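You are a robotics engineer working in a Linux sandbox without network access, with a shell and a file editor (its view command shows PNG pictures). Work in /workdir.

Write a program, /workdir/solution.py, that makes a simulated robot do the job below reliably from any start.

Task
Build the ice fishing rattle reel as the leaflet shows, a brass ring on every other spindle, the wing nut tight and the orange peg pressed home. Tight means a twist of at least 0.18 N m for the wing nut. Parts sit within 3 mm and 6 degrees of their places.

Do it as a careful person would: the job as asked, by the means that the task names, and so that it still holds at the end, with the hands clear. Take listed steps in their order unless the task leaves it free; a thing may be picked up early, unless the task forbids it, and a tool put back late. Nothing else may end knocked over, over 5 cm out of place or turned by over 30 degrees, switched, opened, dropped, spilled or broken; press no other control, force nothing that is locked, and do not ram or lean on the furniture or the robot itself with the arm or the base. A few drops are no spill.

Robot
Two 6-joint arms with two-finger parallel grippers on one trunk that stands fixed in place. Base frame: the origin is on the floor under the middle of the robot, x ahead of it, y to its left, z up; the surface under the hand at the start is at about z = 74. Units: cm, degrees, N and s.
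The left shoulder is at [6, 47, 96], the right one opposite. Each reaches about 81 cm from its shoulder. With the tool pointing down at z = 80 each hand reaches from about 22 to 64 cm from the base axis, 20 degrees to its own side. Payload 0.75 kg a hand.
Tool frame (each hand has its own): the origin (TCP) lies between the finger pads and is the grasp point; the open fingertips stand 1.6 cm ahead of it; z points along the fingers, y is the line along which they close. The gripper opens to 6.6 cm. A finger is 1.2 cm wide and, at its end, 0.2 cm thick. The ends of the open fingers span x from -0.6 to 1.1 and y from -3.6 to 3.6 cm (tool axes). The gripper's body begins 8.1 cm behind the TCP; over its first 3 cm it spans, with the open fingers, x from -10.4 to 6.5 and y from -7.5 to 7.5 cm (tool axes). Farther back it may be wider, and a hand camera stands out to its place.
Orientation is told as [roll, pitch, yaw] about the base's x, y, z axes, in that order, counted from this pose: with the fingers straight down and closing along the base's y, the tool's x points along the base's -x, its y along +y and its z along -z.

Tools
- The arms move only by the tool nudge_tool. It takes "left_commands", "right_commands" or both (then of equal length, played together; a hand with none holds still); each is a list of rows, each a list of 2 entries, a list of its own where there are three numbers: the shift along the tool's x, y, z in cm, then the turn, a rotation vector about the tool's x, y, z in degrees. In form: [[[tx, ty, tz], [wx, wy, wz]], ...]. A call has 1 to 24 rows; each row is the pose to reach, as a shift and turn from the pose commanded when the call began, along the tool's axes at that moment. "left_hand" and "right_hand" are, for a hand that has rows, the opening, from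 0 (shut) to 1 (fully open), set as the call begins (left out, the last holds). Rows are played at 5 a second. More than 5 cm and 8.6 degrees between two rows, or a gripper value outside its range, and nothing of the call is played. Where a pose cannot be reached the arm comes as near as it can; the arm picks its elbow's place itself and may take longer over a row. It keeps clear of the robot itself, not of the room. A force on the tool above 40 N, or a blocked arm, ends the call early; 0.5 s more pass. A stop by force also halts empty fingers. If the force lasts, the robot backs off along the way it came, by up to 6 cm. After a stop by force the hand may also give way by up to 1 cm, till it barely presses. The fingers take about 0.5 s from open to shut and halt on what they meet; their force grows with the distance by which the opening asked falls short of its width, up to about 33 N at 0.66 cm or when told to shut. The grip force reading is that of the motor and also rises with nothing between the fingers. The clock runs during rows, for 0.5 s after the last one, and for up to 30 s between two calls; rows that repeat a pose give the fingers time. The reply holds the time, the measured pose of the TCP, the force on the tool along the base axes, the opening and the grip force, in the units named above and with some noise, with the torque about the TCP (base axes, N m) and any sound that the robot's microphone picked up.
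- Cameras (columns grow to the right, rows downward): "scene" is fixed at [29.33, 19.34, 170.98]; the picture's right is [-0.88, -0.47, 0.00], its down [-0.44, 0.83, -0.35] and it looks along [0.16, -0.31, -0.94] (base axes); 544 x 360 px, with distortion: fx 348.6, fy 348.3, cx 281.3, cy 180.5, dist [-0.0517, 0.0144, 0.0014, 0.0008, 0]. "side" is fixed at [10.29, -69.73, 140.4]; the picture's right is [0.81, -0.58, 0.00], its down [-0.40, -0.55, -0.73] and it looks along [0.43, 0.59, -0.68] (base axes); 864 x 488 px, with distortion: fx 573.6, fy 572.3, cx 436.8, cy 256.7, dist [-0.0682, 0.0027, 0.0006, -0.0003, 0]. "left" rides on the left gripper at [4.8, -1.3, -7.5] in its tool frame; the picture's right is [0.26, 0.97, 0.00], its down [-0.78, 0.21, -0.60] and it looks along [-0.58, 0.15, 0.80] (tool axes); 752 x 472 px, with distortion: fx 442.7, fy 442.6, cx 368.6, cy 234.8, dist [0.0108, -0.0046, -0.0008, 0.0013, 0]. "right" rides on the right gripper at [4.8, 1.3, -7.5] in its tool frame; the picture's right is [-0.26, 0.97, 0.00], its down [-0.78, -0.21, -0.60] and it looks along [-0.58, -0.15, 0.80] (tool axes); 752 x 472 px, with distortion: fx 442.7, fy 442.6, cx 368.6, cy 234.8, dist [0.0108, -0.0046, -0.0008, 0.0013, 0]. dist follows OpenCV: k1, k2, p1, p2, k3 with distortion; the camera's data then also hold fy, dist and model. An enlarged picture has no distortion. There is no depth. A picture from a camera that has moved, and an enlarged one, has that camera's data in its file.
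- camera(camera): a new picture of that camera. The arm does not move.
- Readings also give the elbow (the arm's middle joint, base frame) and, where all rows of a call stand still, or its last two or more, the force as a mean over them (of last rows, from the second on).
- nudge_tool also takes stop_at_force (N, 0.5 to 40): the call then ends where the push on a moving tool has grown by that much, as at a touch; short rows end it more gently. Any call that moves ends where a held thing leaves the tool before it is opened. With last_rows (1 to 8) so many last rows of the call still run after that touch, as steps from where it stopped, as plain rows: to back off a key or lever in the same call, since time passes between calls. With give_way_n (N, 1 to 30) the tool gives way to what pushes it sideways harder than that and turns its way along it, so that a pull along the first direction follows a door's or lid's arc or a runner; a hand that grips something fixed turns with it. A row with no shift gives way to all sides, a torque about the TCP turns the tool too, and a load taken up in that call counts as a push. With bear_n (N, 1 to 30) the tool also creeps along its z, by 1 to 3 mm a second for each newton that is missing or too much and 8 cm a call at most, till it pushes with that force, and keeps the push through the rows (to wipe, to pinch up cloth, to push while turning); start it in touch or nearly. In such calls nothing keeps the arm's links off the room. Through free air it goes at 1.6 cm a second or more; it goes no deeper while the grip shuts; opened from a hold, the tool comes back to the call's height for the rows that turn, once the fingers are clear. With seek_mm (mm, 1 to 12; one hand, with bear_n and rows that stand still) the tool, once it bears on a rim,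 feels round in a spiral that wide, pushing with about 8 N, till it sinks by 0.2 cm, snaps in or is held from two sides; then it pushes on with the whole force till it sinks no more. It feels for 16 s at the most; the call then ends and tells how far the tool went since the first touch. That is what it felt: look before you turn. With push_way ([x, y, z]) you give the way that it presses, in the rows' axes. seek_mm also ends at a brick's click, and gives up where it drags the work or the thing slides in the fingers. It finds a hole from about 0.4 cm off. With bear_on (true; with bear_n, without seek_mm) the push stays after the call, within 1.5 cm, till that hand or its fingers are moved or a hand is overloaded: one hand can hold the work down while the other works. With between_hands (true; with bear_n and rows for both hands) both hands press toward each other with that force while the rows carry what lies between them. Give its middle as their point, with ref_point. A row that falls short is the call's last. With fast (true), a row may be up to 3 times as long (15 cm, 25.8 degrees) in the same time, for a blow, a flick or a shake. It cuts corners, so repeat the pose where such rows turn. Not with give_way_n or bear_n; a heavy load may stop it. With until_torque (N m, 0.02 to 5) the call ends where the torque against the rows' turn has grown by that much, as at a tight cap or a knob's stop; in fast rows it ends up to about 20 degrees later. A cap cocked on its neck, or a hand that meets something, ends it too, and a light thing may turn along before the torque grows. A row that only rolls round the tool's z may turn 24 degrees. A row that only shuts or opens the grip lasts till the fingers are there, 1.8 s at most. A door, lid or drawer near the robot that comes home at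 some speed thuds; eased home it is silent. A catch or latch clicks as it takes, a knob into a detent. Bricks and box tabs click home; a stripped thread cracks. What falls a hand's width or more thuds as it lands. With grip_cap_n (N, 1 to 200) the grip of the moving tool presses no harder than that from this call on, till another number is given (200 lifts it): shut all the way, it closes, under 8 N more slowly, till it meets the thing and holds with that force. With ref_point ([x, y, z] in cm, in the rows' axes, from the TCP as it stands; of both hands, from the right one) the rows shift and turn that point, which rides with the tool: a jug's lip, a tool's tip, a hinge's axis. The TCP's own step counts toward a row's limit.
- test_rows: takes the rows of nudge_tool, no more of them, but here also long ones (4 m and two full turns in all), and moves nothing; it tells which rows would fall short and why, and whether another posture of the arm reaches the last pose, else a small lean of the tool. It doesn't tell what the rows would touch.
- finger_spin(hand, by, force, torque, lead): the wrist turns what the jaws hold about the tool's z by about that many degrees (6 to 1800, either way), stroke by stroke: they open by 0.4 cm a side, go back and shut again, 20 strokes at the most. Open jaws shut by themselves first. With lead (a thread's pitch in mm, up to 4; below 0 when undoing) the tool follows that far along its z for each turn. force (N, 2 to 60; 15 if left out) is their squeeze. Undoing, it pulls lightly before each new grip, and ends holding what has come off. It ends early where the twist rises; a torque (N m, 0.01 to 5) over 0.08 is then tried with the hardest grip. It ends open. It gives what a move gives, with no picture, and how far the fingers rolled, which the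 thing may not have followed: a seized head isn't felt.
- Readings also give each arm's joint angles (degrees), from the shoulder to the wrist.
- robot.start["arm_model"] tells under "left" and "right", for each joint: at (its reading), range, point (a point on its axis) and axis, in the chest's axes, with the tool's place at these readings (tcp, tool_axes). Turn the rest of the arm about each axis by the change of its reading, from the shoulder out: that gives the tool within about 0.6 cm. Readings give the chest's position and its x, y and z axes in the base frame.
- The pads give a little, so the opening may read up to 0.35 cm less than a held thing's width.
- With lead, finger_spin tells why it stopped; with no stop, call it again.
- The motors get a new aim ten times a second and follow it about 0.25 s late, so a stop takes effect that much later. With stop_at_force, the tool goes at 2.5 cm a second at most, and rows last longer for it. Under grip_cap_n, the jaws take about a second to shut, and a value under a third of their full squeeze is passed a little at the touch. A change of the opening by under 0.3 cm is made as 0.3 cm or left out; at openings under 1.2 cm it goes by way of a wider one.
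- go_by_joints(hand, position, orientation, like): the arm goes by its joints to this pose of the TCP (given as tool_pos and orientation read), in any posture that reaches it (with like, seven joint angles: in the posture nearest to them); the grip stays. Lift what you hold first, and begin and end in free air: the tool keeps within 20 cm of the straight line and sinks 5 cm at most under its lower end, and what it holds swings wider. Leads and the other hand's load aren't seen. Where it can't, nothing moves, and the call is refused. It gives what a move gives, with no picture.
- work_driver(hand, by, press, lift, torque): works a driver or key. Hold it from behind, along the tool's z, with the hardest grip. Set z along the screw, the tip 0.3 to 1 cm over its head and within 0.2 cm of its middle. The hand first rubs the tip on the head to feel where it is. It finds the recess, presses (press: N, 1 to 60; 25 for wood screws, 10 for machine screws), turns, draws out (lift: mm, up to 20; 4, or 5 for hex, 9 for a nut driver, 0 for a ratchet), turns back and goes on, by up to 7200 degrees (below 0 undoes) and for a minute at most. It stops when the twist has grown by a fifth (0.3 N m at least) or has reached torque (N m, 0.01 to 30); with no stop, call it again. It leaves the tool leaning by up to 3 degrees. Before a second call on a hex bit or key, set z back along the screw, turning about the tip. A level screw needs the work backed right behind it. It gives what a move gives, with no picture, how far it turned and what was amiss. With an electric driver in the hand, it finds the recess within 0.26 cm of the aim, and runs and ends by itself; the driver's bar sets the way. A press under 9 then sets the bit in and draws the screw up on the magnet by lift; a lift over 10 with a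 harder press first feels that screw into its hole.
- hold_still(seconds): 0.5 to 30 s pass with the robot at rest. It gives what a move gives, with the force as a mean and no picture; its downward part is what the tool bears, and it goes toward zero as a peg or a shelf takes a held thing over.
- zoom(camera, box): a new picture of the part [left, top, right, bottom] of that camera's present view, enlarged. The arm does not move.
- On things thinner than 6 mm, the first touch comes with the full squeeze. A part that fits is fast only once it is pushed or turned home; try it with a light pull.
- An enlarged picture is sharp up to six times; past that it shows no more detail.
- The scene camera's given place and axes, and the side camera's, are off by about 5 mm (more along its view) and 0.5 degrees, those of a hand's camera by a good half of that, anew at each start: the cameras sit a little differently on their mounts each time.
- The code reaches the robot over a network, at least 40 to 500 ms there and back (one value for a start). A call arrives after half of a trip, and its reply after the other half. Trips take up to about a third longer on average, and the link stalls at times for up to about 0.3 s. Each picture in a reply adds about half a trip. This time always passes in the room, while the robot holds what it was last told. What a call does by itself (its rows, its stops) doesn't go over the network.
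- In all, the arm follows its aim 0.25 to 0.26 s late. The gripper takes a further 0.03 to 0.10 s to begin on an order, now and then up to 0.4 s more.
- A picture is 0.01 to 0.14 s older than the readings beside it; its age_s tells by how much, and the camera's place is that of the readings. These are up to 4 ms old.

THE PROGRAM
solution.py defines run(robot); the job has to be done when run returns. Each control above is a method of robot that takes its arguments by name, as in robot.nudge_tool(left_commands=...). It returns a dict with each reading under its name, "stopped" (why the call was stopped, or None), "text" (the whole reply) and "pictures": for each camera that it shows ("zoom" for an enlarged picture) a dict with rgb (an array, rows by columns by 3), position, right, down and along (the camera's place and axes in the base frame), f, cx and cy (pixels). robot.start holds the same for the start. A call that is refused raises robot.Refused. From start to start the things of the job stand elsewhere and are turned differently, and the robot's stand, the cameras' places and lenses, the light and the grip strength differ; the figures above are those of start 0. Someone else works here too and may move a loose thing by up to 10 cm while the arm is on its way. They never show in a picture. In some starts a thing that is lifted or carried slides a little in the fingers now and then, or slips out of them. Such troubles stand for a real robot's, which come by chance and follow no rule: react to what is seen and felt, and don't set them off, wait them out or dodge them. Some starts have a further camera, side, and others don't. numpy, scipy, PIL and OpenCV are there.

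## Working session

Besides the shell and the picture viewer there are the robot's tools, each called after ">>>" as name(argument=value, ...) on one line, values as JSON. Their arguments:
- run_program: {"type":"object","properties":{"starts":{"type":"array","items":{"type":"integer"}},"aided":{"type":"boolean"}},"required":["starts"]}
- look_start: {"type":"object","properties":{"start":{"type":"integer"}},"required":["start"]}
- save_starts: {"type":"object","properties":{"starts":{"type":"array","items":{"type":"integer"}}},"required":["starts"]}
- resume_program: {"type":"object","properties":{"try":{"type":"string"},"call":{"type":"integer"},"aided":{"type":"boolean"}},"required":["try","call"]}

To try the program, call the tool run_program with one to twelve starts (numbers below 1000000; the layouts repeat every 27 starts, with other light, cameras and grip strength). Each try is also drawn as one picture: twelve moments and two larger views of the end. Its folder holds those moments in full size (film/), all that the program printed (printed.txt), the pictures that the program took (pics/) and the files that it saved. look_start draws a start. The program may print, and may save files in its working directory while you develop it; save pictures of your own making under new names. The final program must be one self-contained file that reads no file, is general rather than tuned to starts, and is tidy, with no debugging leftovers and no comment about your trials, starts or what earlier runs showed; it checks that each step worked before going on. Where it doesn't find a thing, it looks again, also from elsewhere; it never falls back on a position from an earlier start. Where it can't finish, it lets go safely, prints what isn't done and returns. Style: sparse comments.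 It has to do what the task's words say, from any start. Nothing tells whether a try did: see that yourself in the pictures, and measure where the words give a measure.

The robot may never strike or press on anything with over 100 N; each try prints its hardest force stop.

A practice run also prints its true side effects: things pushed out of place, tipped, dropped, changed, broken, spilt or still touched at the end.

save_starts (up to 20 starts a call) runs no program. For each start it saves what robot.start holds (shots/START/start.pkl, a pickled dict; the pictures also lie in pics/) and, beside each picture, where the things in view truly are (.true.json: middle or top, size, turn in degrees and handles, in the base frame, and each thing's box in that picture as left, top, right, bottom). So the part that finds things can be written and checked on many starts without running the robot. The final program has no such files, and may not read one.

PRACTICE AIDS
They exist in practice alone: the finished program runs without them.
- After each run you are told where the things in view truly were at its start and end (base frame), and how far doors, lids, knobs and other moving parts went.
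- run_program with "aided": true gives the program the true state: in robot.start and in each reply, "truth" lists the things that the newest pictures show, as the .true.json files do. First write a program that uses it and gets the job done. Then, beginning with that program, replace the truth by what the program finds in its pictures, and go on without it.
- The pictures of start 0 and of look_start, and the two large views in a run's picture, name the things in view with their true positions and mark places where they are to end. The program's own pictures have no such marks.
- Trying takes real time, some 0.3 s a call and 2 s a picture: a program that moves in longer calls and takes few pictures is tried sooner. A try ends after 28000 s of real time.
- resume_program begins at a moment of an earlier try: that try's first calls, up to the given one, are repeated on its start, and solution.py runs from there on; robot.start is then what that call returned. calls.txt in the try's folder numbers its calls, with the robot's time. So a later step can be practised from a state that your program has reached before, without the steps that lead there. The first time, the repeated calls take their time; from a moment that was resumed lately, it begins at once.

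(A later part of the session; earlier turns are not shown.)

```bash
cd /workdir && cat src/80_job.py src/90_run.py
```

```text
# ---------------------------------------------------------------- the job

THREAD_START, NUT_SEAT, PITCH = 12.85, 12.1, .125
TIGHT = .37

# The leaflet's steps; the seat is on the reel arm or on its first disc, the cage.
Step = collections.namedtuple('Step', 'name on_cage seats entry drops')
STEPS = [Step('spacer', False, [at_height(2)], 11, [0, 1, 2, 3]),
         Step('disc', False, [at_height(3.2)], 9.8, [.1, .6, 1.2]),
         Step('sleeve', False, [at_height(5.6)], 7.4, [.1, 1, 2]),
         Step('spindle', True, [pose(hole + .1 * UP) for hole in HOLES], .9, [0]),
         Step('ring', True, [pose(hole + UP) for hole in HOLES[::2]], 4.6, [.3, 1, 2, 3]),
         Step('disc', True, [at_height(5.6)], 4.2, [0]),
         Step('washer', False, [at_height(11.2)], 1.8, [.7]),
         Step('collar', False, [at_height(11.6)], 1.4, [.7]),
         Step('wing nut', False, [at_height(THREAD_START)], .15, [0]),
         Step('peg', False, [pose((TAIL, 0, .6))], 1.4, [0])]


class Builder(Worker):
    def __init__(self, robot):
        super().__init__(robot)
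        self.fitted = []
        self.todo = [step._replace(seats=list(step.seats)) for step in STEPS]

    def prepare(self):
        for arm in self.arms:
            self.find_fingers(arm, arm.first)
            self.park(arm)
        self.survey()
        self.persist(self.calibrate)
        self.persist(self.settle_reel)

    def assemble(self):
        while self.todo:
            step = self.todo[0]
            while step.seats:
                self.persist(self.mount, step)
            if step.name == 'wing nut':
                self.persist(self.screw_down, self.fitted[-1])
            del self.todo[0]
        self.use(None)

    def persist(self, action, *arguments):
        TRACE('check', self, action)
        for _ in range(6):
            try:
                missing = [t.name for t in self.things if t.lost()]
                if missing:
                    raise Trouble('not found: ' + ', '.join(missing))
                return action(*arguments)
            except Trouble as trouble:
                print(f'{trouble}; looking again')
                self.recover(trouble.suspect)
        raise Trouble('too many attempts have failed')

    def let_go(self):
        arm = self.busy
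        if arm and arm.load and arm.width > .5:
            self.put_aside(arm)
        elif arm:
            if arm.load:
                arm.load.lose()
            arm.load = None
            arm.grip(min(arm.width + 1.5, FULL_OPENING))

    def recover(self, suspect):
        """Empties the hand and finds out where everything is."""
        self.let_go()
        before = suspect and suspect.place()
        self.survey()
        if suspect and suspect.parent in (self.rack, self.tray) and np.linalg.norm(suspect.place() - before) < 1:
            if not self.inspect(self.nearest_arm(before), before, 22, [suspect, suspect.parent], turn=.7)[0]:
                suspect.lose()
                self.survey()

    def put_aside(self, arm):
        """Lays the held part on the bench much as it is held."""
        part, tip = arm.load, arm.tip()
        goal = shifted(arm.at(), (TABLE + .1 - apply(part.at(), part.shape.skin)[:, 2].min()) * UP)
        if part is not self.base:
            spot = next(T[:3, 3] for _, bring, T in spots(self, part, self.base.at()) if bring is arm)
            R = rz(bearing(spot - arm.shoulder) - bearing(tip - arm.shoulder)) @ goal[:3, :3]
            goal = pose(np.r_[spot[:2], apply(goal, FINGERTIP)[2]] - R @ FINGERTIP, R)
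            arm.glide(aloft(arm.at(), part.kind.grip + .5), 1, free=False)
            self.travel(arm, shifted(goal, 2.5 * UP))
        arm.glide(goal, .5, free=False)
        self.release(arm, None, np.eye(4), np.zeros(6))

    def calibrate(self):
        """Each arm looks at the reel arm from two sides, which tells how its joints err."""
        for arm in sorted(self.arms, key=lambda arm: arm is self.nearest_arm(self.base.place())):
            for turn, tilt in ((.8, 0), (-.8, 25)):
                if not self.inspect(arm, apply(self.base.at(), [4, 0, 4]), 28, [self.base], turn, tilt * DEG)[0]:
                    raise Trouble('the reel arm is not where it was')

    def choose_site(self):
        """Where to build the reel, whether it is there already, and the loose parts that are in the way."""
        small = [t for t in self.loose() if t not in (self.base, self.rack, self.tray)]
        for cost, site in sites(self):
            stays = np.abs(offset(site, self.base.at())).max() < .01
            if stays or plan(self, self.base, Target(site, period=2 * np.pi), but=small).arm:
                gap = {t: gaps(apply(t.at(), t.shape.skin), FINISHED, site).min() for t in small}
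                TRACE('note', 'SITE', site[:2, 3], round(yaw_of(site) / DEG), 'from', self.base.place()[:2], round(yaw_of(self.base.at()) / DEG), 'cost %.1f' % cost)
                return site, stays, [t for t in small if (gap[t] < 1.2 and not stays) or gap[t] < 12
                                     and self.outlook(t, site, t) > easiest_pick(self, t) + 3]
        raise Trouble('there is no room to build the reel')

    def outlook(self, part, site, double):
        """The cost of taking a part from its double's place once the reel stands at the site."""
        scene = dict(but=[part, self.base], more=[(FINISHED, site)])
        if part.name == 'peg':
            return plan(self, double, Target(site @ STEPS[-1].seats[0], entry=STEPS[-1].entry), **scene).cost
        return easiest_pick(self, double, **scene)

    def settle_reel(self):
        site, stays, in_the_way = self.choose_site()
        for part in in_the_way:
            self.shift(part, site, functools.partial(self.outlook, part, site))
        if not stays:
            way = plan(self, self.base, Target(site, period=2 * np.pi))
            if not way.arm or min(gaps(apply(t.at(), t.shape.skin), BOARD, site).min() for t in self.things[1:]) < .6:
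                raise Trouble('the reel arm cannot be moved')
            self.carry_reel(site, way)
            if not self.inspect(way.arm, apply(self.base.at(), [4, 0, 4]), 28, [self.base])[0]:
                raise Trouble('the reel arm is not where it was put')

    def marks(self, step, seat):
        """The things by which a seat is found."""
        discs = [t for t in self.fitted if t.name == 'disc']
        spindles = [t for t in self.fitted if t.name == 'spindle']
        return {'ring': discs + [t for t in spindles if np.linalg.norm((t.place() - seat.place())[:2]) < 1],
                'disc': discs + [self.base] + spindles, 'peg': [self.base]}.get(step.name, discs[-1:] + [self.base])

    def mount(self, step):
        """Puts one part of this step on one of its free seats."""
        host = self.cage if step.on_cage else self.base
        way, part, k, target = self.choose(step, host)
        if way.cost > 7:
            self.shift(part, self.base.at(), lambda double: plan(self, double, target, but=[part]).cost, way.cost - 3)
            way, part, k, target = self.choose(step, host)
        if not way.arm:
            raise Trouble(f'there is no way to put the {step.name} on')
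        arm, seat = way.arm, Seat(host, step.seats[k] @ pose(R=rz(way.turn)))
        TRACE('note', 'MOUNT', LOG['plan'], level=1)
        marks = self.marks(step, seat)
        self.pick(part, way)
        if step.name == 'wing nut':
            self.start_nut(arm, seat, marks)
        else:
            self.enter(arm, seat, step.entry, min(step.entry - way.drop + .05, .85), marks)
        if step.name == 'peg':
            self.press(arm, 14)
        elif step.entry - way.drop > 1:
            if step.entry - way.drop > 2.5:
                self.lower(arm, seat, way.drop + 1.4, .8, free=False)
            self.lower(arm, seat, way.drop, .4, free=False)
        self.release(arm, host, seat.local(), spread(.04, .3, 1.5, 3 if part.period else 0))
        self.jostle()
        self.confirm(arm, part, seat, marks)
        if step.name == 'peg' and not arm.snapped:
            self.push_home(part)
        self.fitted.append(part)
        self.cage = self.cage or (part if step.name == 'disc' else None)
        del step.seats[k]

    def choose(self, step, host):
        """The plan, the part, and the seat's number and target to go on with."""
        free = [t for t in self.parts[step.name] if t not in self.fitted]
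        arm = self.nearest_arm(free[0].place())
        goals = [host.at() @ T for T in step.seats]
        free.sort(key=lambda t: np.linalg.norm(t.place() - (self.base.place() if t.parent is not self.rack else arm.shoulder)))
        order = np.argsort([-np.linalg.norm(T[:3, 3] - arm.shoulder) for T in goals])
        best = None
        for part, k in list(itertools.product(free, order[:2]))[:6]:
            target = Target(goals[k], STANDING, part.period if step.on_cage else 0, step.entry, step.drops)
            way = plan(self, part, target)
            if not best or way.cost < best[0].cost:
                best = way, part, k, target
                TRACE('keep')
            if way.cost < 3:
                break
        TRACE('kept')
        return best

    def confirm(self, arm, part, seat, marks):
        for turn, tilt in ((0, 20), (.9, 30), (-.9, 30)):
            if self.inspect(arm, seat.place() + UP, 20, [part, *marks], turn, tilt * DEG)[0]:
                miss = offset(seat.at(), part.at())
                TRACE('note', '  seated', part.name, miss[:3], miss[3:] / DEG, level=1)
                if miss[2] < (1. if part.name == 'peg' else .22) and np.linalg.norm(miss[3:5]) < 5 * DEG:
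                    return
                raise Trouble(f'the {part.name} is not down on its seat')
        part.lose()
        raise Trouble(f'the {part.name} is not on its seat')

    def start_nut(self, arm, seat, marks):
        """Sets the nut on the axle's tip so lightly that the thread takes it."""
        for _ in range(5):
            self.hover(arm, seat, .15, marks)
            bias = self.line_up(arm, seat, .7)
            self.lower(arm, seat, -.2, .3, bias, free=False)
            self.jostle()
            self.look_in_hand(arm, marks)
            miss = arm.load.place() - seat.place()
            TRACE('note', '  nut start', miss, level=1)
            if np.linalg.norm(miss[:2]) < .1 and miss[2] < .15:
                seat.T = upright(0, 0, THREAD_START, yaw_of(inv(self.base.at()) @ arm.load.at()))
                return
            self.lower(arm, seat, 1.6, .5, free=False)
        raise Trouble('the wing nut did not take the thread')

    def press(self, arm, most):
        """Pushes down, harder and harder, till something snaps home."""
        arm.snapped, q = False, arm.aimed()
        for force in np.arange(3, most + 1, 1.5):
            stopped = arm.play([q + arm.springs(-force * UP)] * 3)
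            TRACE('note', '  press', force, arm.reply[arm.side + '_wrist_force'][2], arm.snapped, level=1)
            if stopped or arm.snapped or arm.reply[arm.side + '_wrist_force'][2] > 35:
                break
        if not stopped:
            arm.play([q + arm.springs(-force / 2 * UP)] * 2)

    def push_home(self, peg):
        """Presses on the peg's head with the shut fingers."""
        arm, head = self.nearest_arm(peg.place()), apply(peg.at(), PEG.high * UP)
        around, radial = Obstacles(self, head, [peg]), bearing(head - arm.shoulder)
        pushes = [pose(head + .5 * np.sin(t) * UP - facing(radial + a, t) @ FINGERTIP, facing(radial + a, t))
                  for t in TILTS[:6] for a in np.arange(-6, 7) * SPIN]
        T = min(pushes, key=lambda T: strain(arm, T, aloft(T)) + around.cost(T, 0) + 9 * (1 + T[2, 2]))
        self.use(arm)
        self.travel(arm, shifted(T, 2 * UP), opening=0)
        arm.glide(shifted(T, -.2 * UP), .4, free=False)
        self.press(arm, 24)
        arm.glide(shifted(T, 3 * UP), .8, free=False)

    def watch_nut(self, arm, nut):
        """Gives the nut's height on the axle."""
        disc = [t for t in self.fitted if t.name == 'disc'][-1]
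        self.base.loosen(spread(.25, 0, 0, 2))
        self.cage.loosen(spread(0, 0, .1, 6))
        nut.loosen(spread(.02, .12, 1, 10))
        if not (np.linalg.norm(arm.tip() - nut.place()) < 3 and all(self.see(arm, nut, disc))):
            if not any(all(self.inspect(arm, nut.place(), 18, [nut, disc], turn)) for turn in (0, .9)):
                raise Trouble('the wing nut is not where it was')
        TRACE('note', '  nut at', nut.local()[:3, 3], 'base', self.base.place()[:2], level=1)
        return nut.local()[2, 3]

    def grip_nut(self, arm, nut, bias, force):
        """Takes the nut from above between its wings and leans on it, so that the reel cannot turn along."""
        goal = apply(self.base.at(), (nut.local()[2, 3] + .35) * UP)
        for _ in range(4):
            q = arm.joints(pose(goal + bias + 1.6 * UP, facing(yaw_of(nut.at()), 0)))
            q[5] = wrap(q[5] + 75 * DEG, np.pi) - 75 * DEG
            above = shifted(arm.at(q), UP)
            if np.linalg.norm(arm.tip() - goal) > 2.5:
                self.travel(arm, shifted(above, 2 * UP), opening=5.6)
            high = arm.joints(above)
            arm.follow([np.r_[high[:5], arm.q[5]], high] + arm.line(above, arm.at(q), .4), opening=5.6)
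            miss = apply(arm.at(), 1.6 * UP) - goal
            bias -= .5 * miss
            TRACE('note', '    land', miss, level=1.2)
            if abs(miss[2]) < .3 and np.linalg.norm(miss[:2]) < .35:
                break
        q, push = arm.aimed(), arm.springs(-force * UP)
        arm.play([q] * 4 + [q + push / 2, q + push], 0)
        if not 1.25 < arm.width < 1.85:
            raise Trouble('the fingers did not close on the wing nut')
        return push

    def tighten(self, arm):
        """Turns in small steps till the wrist reads a safe margin over the twist that is asked for."""
        twists = [0.] * 6
        while arm.q[5] < 140 * DEG and len(twists) < 36:
            if arm.roll(6 * DEG, 2 * DEG):
                return False
            twists.append(arm.reply[arm.side + '_ft_torque'][2])
            if min(twists[-2:]) > TIGHT or min(twists[-6:]) > .28:
                TRACE('note', '  tight', twists[6:], level=1)
                return True
        TRACE('note', '  not tight', twists[6:], level=1)
        return False

    def screw_down(self, nut):
        arm, bias, seated = self.nearest_arm(nut.place()), np.zeros(3), False
        if np.linalg.norm((nut.place() - arm.shoulder)[:2]) > 57.5:
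            raise Trouble('the reel stands too far away for turning the nut')
        self.use(arm)
        for stroke in range(30):
            if stroke % 3 == 0 or seated:
                seated &= self.watch_nut(arm, nut) < NUT_SEAT + .25
            push, start = self.grip_nut(arm, nut, bias, 10 if seated else 8), arm.q[5]
            tight = seated and self.tighten(arm)
            if seated:
                arm.roll(-2 * DEG, 2 * DEG)
            else:
                seated = bool(arm.roll(100 * DEG - start, 12 * DEG, until_torque=.14))
            turn = arm.q[5] - start
            TRACE('note', '  stroke', stroke, round(turn / DEG), arm.width, arm.reply[arm.side + '_ft_torque'][2], seated, level=1.2)
            height = max(NUT_SEAT, nut.local()[2, 3] - PITCH * turn / (2 * np.pi))
            nut.put(self.base, upright(0, 0, height, yaw_of(nut.local()) - turn + 25 * DEG * seated),
                    spread(.02, .1, 1, 20 if seated else 6))
            if arm.aim is not None:
                arm.play([arm.aimed() - push / 2, arm.aimed() - push])
            if seated or stroke % 3 == 2:
                arm.grip(5.6, rows=2)
            if tight and self.watch_nut(arm, nut) < NUT_SEAT + .2:
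                return
        raise Trouble('the wing nut did not come tight')


def run(robot):
    builder = Builder(robot)
    try:
        builder.prepare()
        builder.assemble()
        print('The rattle reel is built.')
    except (Trouble, robot.Refused) as trouble:
        print(f'Stopped: {trouble}. Not done: ' + ', '.join(step.name for step in builder.todo))
        with contextlib.suppress(Trouble, robot.Refused):
            builder.let_go()
            builder.use(None)
```

```bash
cd /workdir && cat dev.py exp_full.py sim.py lib.py mk.sh ed.py
```

```text
# ---- dev hooks
import pickle, time, os, sys, json, glob
np.set_printoptions(precision=2, suppress=True, linewidth=200)
LOG = {'move': [], 'seen': [], 'n': 0, 'verbose': 1.2, 'save': 1}
def draw(pic, shape, T, im=None, cover=None, col=(0, 255, 255)):
    im = pic.rgb.copy() if im is None else im
    P, D = pic.outline(shape, T, cover or Group())
    for u, v in np.round(pic.pixel(apply(T, P))).astype(int): im[v:v + 2, u:u + 2] = col
    return im
def TRACE(kind, *a, **k):
    if kind == 'move':
        arm, q0, path, aim, way, free, stopped = a
        LOG['move'].append(dict(side=arm.side, t=arm.reply['t'], q0=q0, goal=path[-1], n=len(path), aim=aim, way=way, free=free, q=arm.q, trim=arm.trim.copy()))
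        if LOG['verbose'] > 1.5: print('   move', arm.side, arm.reply['t'], len(path), 'short', (path[-1] - arm.q) / DEG, 'miss', apply(arm.at(path[-1]), FINGERTIP) - apply(arm.at(), FINGERTIP))
    elif kind == 'sight':
        thing, pic, camera, cover, ok, found, shape = a
        cands = LOG.pop('cands', [])
        share, odd, miss = next(((c[1], c[2], c[3]) for c in cands if found and c[0] is found[1]), (0, 0, np.zeros(6)))
        T = found[1] if ok else inv(camera.at()) @ thing.at()
        arm = camera.parent if isinstance(camera.parent, Arm) else getattr(camera.parent, 'parent', None) if isinstance(camera, Frame) else None
        hand = isinstance(arm, Arm)
        if hand and not hasattr(pic, 'n'):
            LOG['n'] += 1; pic.n = LOG['n']; pic.im = pic.rgb.copy()
        if not ok or share < .65 or odd > 12: LOG['odd'] = True
        if LOG['verbose'] and thing.name != 'fingers' and (not ok or share < .62 or odd > 15 or LOG['verbose'] > 1.2): print(f'  [{getattr(pic, "n", "-")}] {"seen" if ok else "MISS"} {thing.name} share {share:.2f} odd {odd:.1f}', *([miss[:3], miss[3:] / DEG] if ok else []))
        if LOG['save'] and hand:
            draw(pic, shape, T, pic.im, cover, (0, 255, 255) if ok else (255, 0, 0))
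            cv2.putText(pic.im, str(pic.n), (5, 22), 0, .7, (255, 255, 0), 2)
            cv2.imwrite(f'{LOG.get("dir", ".")}/see{pic.n:03d}.jpg', pic.im[..., ::-1], [cv2.IMWRITE_JPEG_QUALITY, 85])
        if ok and hand:
            LOG['seen'].append(dict(n=pic.n, side=arm.side, q=arm.q, name=thing.name, slot=thing.slots[0], T=T, info=found[2], held=thing.parent is arm, mount=arm.mount, miss=miss, share=share, odd=odd))
    elif kind == 'cand':
        LOG['cands'] = LOG.get('cands', [])[-8:] + [(a[2], a[4], a[5], a[6])]
        if LOG['verbose'] > 2: print('     cand', a[0].name, a[4:], a[2][:3, 3])
    elif kind == 'planned':
        t, p = a
        LOG['plan'] = f'{t.name} ({t.place()[0]:.0f},{t.place()[1]:.0f}) ' + (f'{p.arm.side[0]} tilt {np.arccos(-p.hold.T[2, 2]) / DEG * np.sign(-p.hold.T[2, 0] or 1):.0f} w {p.hold.width} drop {p.drop} cost {p.cost:.1f}' if p.arm else 'NONE')
        if LOG['verbose'] > 1.3: print('PLAN', LOG['plan'])
    elif kind == 'check':
        if LOG['save']:
            b = a[0]; n = b.robot.n
            open(f'ck_{n}.pkl', 'wb').write(freeze((n, LOG['n'], b)))
            print(f'== call {n} t {LOG.get("t", 0):.0f} pic {LOG["n"]}', a[1].__name__, b.todo[0].name if b.fitted else '')
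    elif kind == 'keep': LOG['kept'] = LOG['plan']
    elif kind == 'kept': LOG['plan'] = LOG.pop('kept', None)
    elif kind == 'reply':
        r = a[0].reply; heard = [l.strip() for l in r['text'].split('\n') if 'heard' in l or 'short' in l]
        LOG['t'] = r['t']
        if heard or (r['stopped'] and 'torque grew' not in r['stopped']): print('   t', r['t'], *heard, (r['stopped'] or '')[:110])
    elif kind == 'stock':
        LOG['stock'] = LOG.get('stock', 0) + 1
        if LOG['save']:
            draw_all(*a, f'over{LOG["stock"]}.jpg'); v = a[1]
            pickle.dump(dict(png=cv2.imencode('.png', v.rgb)[1], T=v.T, f=v.f, centre=v.centre), open(f'over{LOG["stock"]}.pkl', 'wb'))
        print('STOCK lost:', [t.name for t in a[0].things if t.lost()])
    elif kind == 'note' and LOG['verbose'] >= k.get('level', 0):
        print(*a)
def truth(n):
    names = {}
    for f in glob.glob(f'/workdir/shots/{n}/pics/*.true.json'):
        for t in json.load(open(f))['things']: names[(t['name'], tuple(t['centre']))] = t
    return list(names.values())
def draw_all(b, pic, cam, name):
    im = pic.rgb.copy(); back = inv(cam.at())
    for t in b.things:
        if not t.lost():
            P, D = pic.outline(t.shape, back @ t.at(), Group())
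            for u, v in np.round(pic.pixel(apply(back @ t.at(), P))).astype(int): im[v, u] = (0, 255, 255)
            if t.parent is None: cv2.putText(im, t.name, tuple((pic.pixel(apply(back, t.place())) + 12).astype(int).tolist()), 0, .7, (255, 255, 0), 2)
    for u, v in np.round(pic.pixel(apply(back @ b.leaflet.at(), LEAFLET.points))).astype(int):
        if u >= 0 and v >= 0: im[v:v + 3, u:u + 3] = (255, 0, 255)
    if name: cv2.imwrite(name, im[..., ::-1])
    return im
class Counting:
    def __init__(s, robot, n=0): s.r, s.start, s.Refused, s.n = robot, robot.start, robot.Refused, n
    def __getattr__(s, name):
        f = getattr(s.r, name)
        def g(**k):
            s.n += 1
            return f(**k)
        return g
import io
def freeze(obj):
    class P(pickle.Pickler):
        def persistent_id(s, o):
            if isinstance(o, (Counting, Fake)): return ('robot', 0)
            if isinstance(o, type) and globals().get(o.__name__) is o: return ('g', o.__name__)
            if isinstance(o, Kind) and o.name in KINDS: return ('kind', o.name)
            if isinstance(o, Picture): return ('pic', cv2.imencode('.png', o.rgb)[1].tobytes(), o.f, o.centre, o.dist, o.T)
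            if isinstance(o, (Lathe, Block, Group)):
                for k, v in globals().items():
                    if v is o: return ('g', k)
    f = io.BytesIO(); P(f).dump(obj)
    return f.getvalue()
class Fake:
    def __init__(s, start=None): s.start = start
def thaw(data, robot=None):
    class U(pickle.Unpickler):
        def persistent_load(s, p):
            if p[0] == 'pic':
                T = p[5]
                return Picture(dict(rgb=cv2.imdecode(np.frombuffer(p[1], 'u1'), 1), f=p[2][0], fy=p[2][1], cx=p[3][0], cy=p[3][1], dist=p[4], position=T[:3, 3], right=T[:3, 0], down=T[:3, 1], along=T[:3, 2]))
            return (robot or Fake()) if p[0] == 'robot' else globals()[p[1]] if p[0] == 'g' else KINDS[p[1]]
    return U(io.BytesIO(data)).load()
def checkpoint(obj, robot, name):
    open(f'ck_{name}.pkl', 'wb').write(freeze((robot.n, LOG['n'], obj)))
    print('CK', name, robot.n)
def restore(path, robot):
    robot.n, LOG['n'], obj = thaw(open(path, 'rb').read(), robot)
    return obj
plain_read = Bench.read
def read_and_keep(self, picture, camera, things):
    firsts = [a.first for a in self.arms]; replies = [a.reply for a in self.arms]
    for a in self.arms: a.first = None; a.reply = {k: v for k, v in a.reply.items() if k != 'pictures'}
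    data = freeze((self, picture, camera, things)) if LOG['save'] else None
    for a, f, r in zip(self.arms, firsts, replies): a.first, a.reply = f, r
    LOG['odd'] = False
    out = plain_read(self, picture, camera, things)
    if data and (LOG['odd'] or LOG['save'] > 1): open(f'pre{picture.n:03d}.pkl', 'wb').write(data)
    return out
Bench.read = read_and_keep
final_run = run
def run(robot):
    import traceback
    log = open('log.txt', 'w'); out = sys.stdout; brief = []
    class Tee:
        def write(s, x): log.write(x); log.flush(); brief.append(x)
        def flush(s): pass
    sys.stdout = Tee(); robot = Counting(robot)
    try:
        RESUME(robot) if 'RESUME' in globals() else final_run(robot)
    except Exception:
        print('CRASH', traceback.format_exc()[-900:])
    finally:
        sys.stdout = out
    pickle.dump({k: LOG[k] for k in ('move', 'seen')}, open('LOG.pkl', 'wb'))
    text = ''.join(brief); lines = text.split('\n')
    keep = [l for l in lines if any(w in l for w in ('looking again', 'Stopped', 'built', 'thud', 'crack', 'tight', 'TRUE'))]
    print('\n'.join(l[:LOG.get("wide",150)] for l in keep[-LOG.get('keep',8):]), text[text.index('CRASH'):] if 'CRASH' in text else '', f't {LOG.get("t", 0):.0f} calls {robot.n} pics {LOG["n"]}')
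from c1 import *
LOG['save']=0;LOG['verbose']=0
class Sim(Builder):
    def pick(s,t,way): s.tried.append((t,way.arm,(t.at()@way.hold.T)[:3,:3]));s.busy=way.arm;t.put(way.arm,inv(way.hold.T),np.zeros(6));way.arm.load=t;s.costs.append(f'{t.name[:3]}{way.arm.side[0].upper()}{way.cost:.0f}'+('b' if way.hold.width==BOSS else ''))
    def set_down(s,arm,goal,lie): arm.load.put(None,goal,np.zeros(6),lie);arm.load=None;s.costs[-1]+='*'
    def carry_reel(s,site,way): s.pick(s.base,way);s.set_down(way.arm,site,STANDING)
    def release(s,arm,parent,T,doubt,lie=STANDING): arm.load.put(parent,T,doubt,lie);arm.load=None;arm.snapped=True
    def inspect(s,*a,**k): return [True]*5
    def enter(s,*a): pass
    start_nut=press=confirm=screw_down=enter
    def lower(s,*a,**k): pass
    def persist(s,f,*a): return f(*a)
def load(n,cls=Sim):
    b=cls(Fake(pickle.load(open(f'shots/{n%27}/start.pkl','rb'))))
    if not os.path.exists(f'over/p{n}.pkl'):
        pic=ld(n);b.scene.put(None,pic.T,spread(.5,1,.5,.5));cam=Seat(b.scene,np.eye(4))
        b.leaflet,b.edge=Seat(b.scene,inv(pic.T)@find_leaflet(pic)),find_edge(pic)
        for a in b.arms: a.q=a.joints(pose([26,52*a.sign,102],facing(0,0)))
        b.locate_lost(pic,cam)
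        pickle.dump((b.leaflet.at(),b.edge,[(t.base,t.lying()) for t in b.things]),open(f'over/p{n}.pkl','wb'))
    L,b.edge,Ts=pickle.load(open(f'over/p{n}.pkl','rb'));b.leaflet=Seat(b.scene,inv(b.scene.at())@L)
    for t,(T,ly) in zip(b.things,Ts): t.put(t.parent,T,np.zeros(6),t.kind.lies[0] if ly else STANDING)
    return b
if __name__=='__main__':
  for n in [int(a) for a in sys.argv[1:]]:
    b=load(n);b.costs=[];t0=time.time();print(n%27,end=' ')
    try:
        b.settle_reel()
        b.use=lambda a:None;b.assemble()
    except Trouble as e: b.costs.append('TROUBLE '+e.args[0])
    print('    ',np.round(reaches(b,b.base.place())),*b.costs,'t %.0f'%(time.time()-t0),flush=True)
import glob,os,pickle,sys
sys.path.insert(0,'/workdir')
for _f in sorted(glob.glob('/workdir/src/[0-9]*.py'))+['/workdir/dev.py']: exec(compile(open(_f).read(),_f,'exec'))
from mont import mont
LOG['dir']='/workdir/v/see';os.makedirs(LOG['dir'],exist_ok=True)
def rect(pic,T,xr,yr,z=0,S=40,grid=1,plane='xy',gamma=1):
    a,b=np.meshgrid(np.arange(xr[0],xr[1],1/S),np.arange(yr[1],yr[0],-1/S))
    P=np.stack([a,b,a*0+z] if plane=='xy' else [a,a*0+z,b] if plane=='xz' else [a*0+z,a,b],-1)
    im=sample(pic.rgb,pic.pixel(apply(T,P)));im=(255*(im/255.)**gamma).astype('u1')
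    for x in np.arange(np.ceil(xr[0]/grid)*grid,xr[1],grid):
        for y in np.arange(np.ceil(yr[0]/grid)*grid,yr[1],grid):
            cv2.circle(im,(int(round((x-xr[0])*S)),int(round((yr[1]-y)*S))),3 if abs(x)+abs(y)<1e-6 else 1,(0,255,255) if abs(x*y)>1e-6 else (255,0,255),-1)
    return im
def mkpic(s):
    T=s['T'];return Picture(dict(rgb=s['rgb'],f=s['f'][0],fy=s['f'][1],cx=s['centre'][0],cy=s['centre'][1],position=T[:3,3],right=T[:3,0],down=T[:3,1],along=T[:3,2]))
#!/bin/bash
cd /workdir; cat src/[0-9]*.py dev.py ${1:-exp.py} > solution.py; python -m py_compile solution.py && echo ok
def sub(path, old, new, cnt=1):
    path='/workdir/src/'+path if '/' not in path else path
    s=open(path).read()
    assert s.count(old)>=1, (path, old)
    assert cnt!=1 or s.count(old)==1, ('several', path, old)
    open(path,'w').write(s.replace(old,new))
def between(path, a, b, new):
    path='/workdir/src/'+path if '/' not in path else path
    s=open(path).read()
    assert s.count(a)==1, (path,a,s.count(a))
    i=s.index(a); j=s.index(b,i+1) if b else len(s)
    open(path,'w').write(s[:i]+new+s[j:])
```

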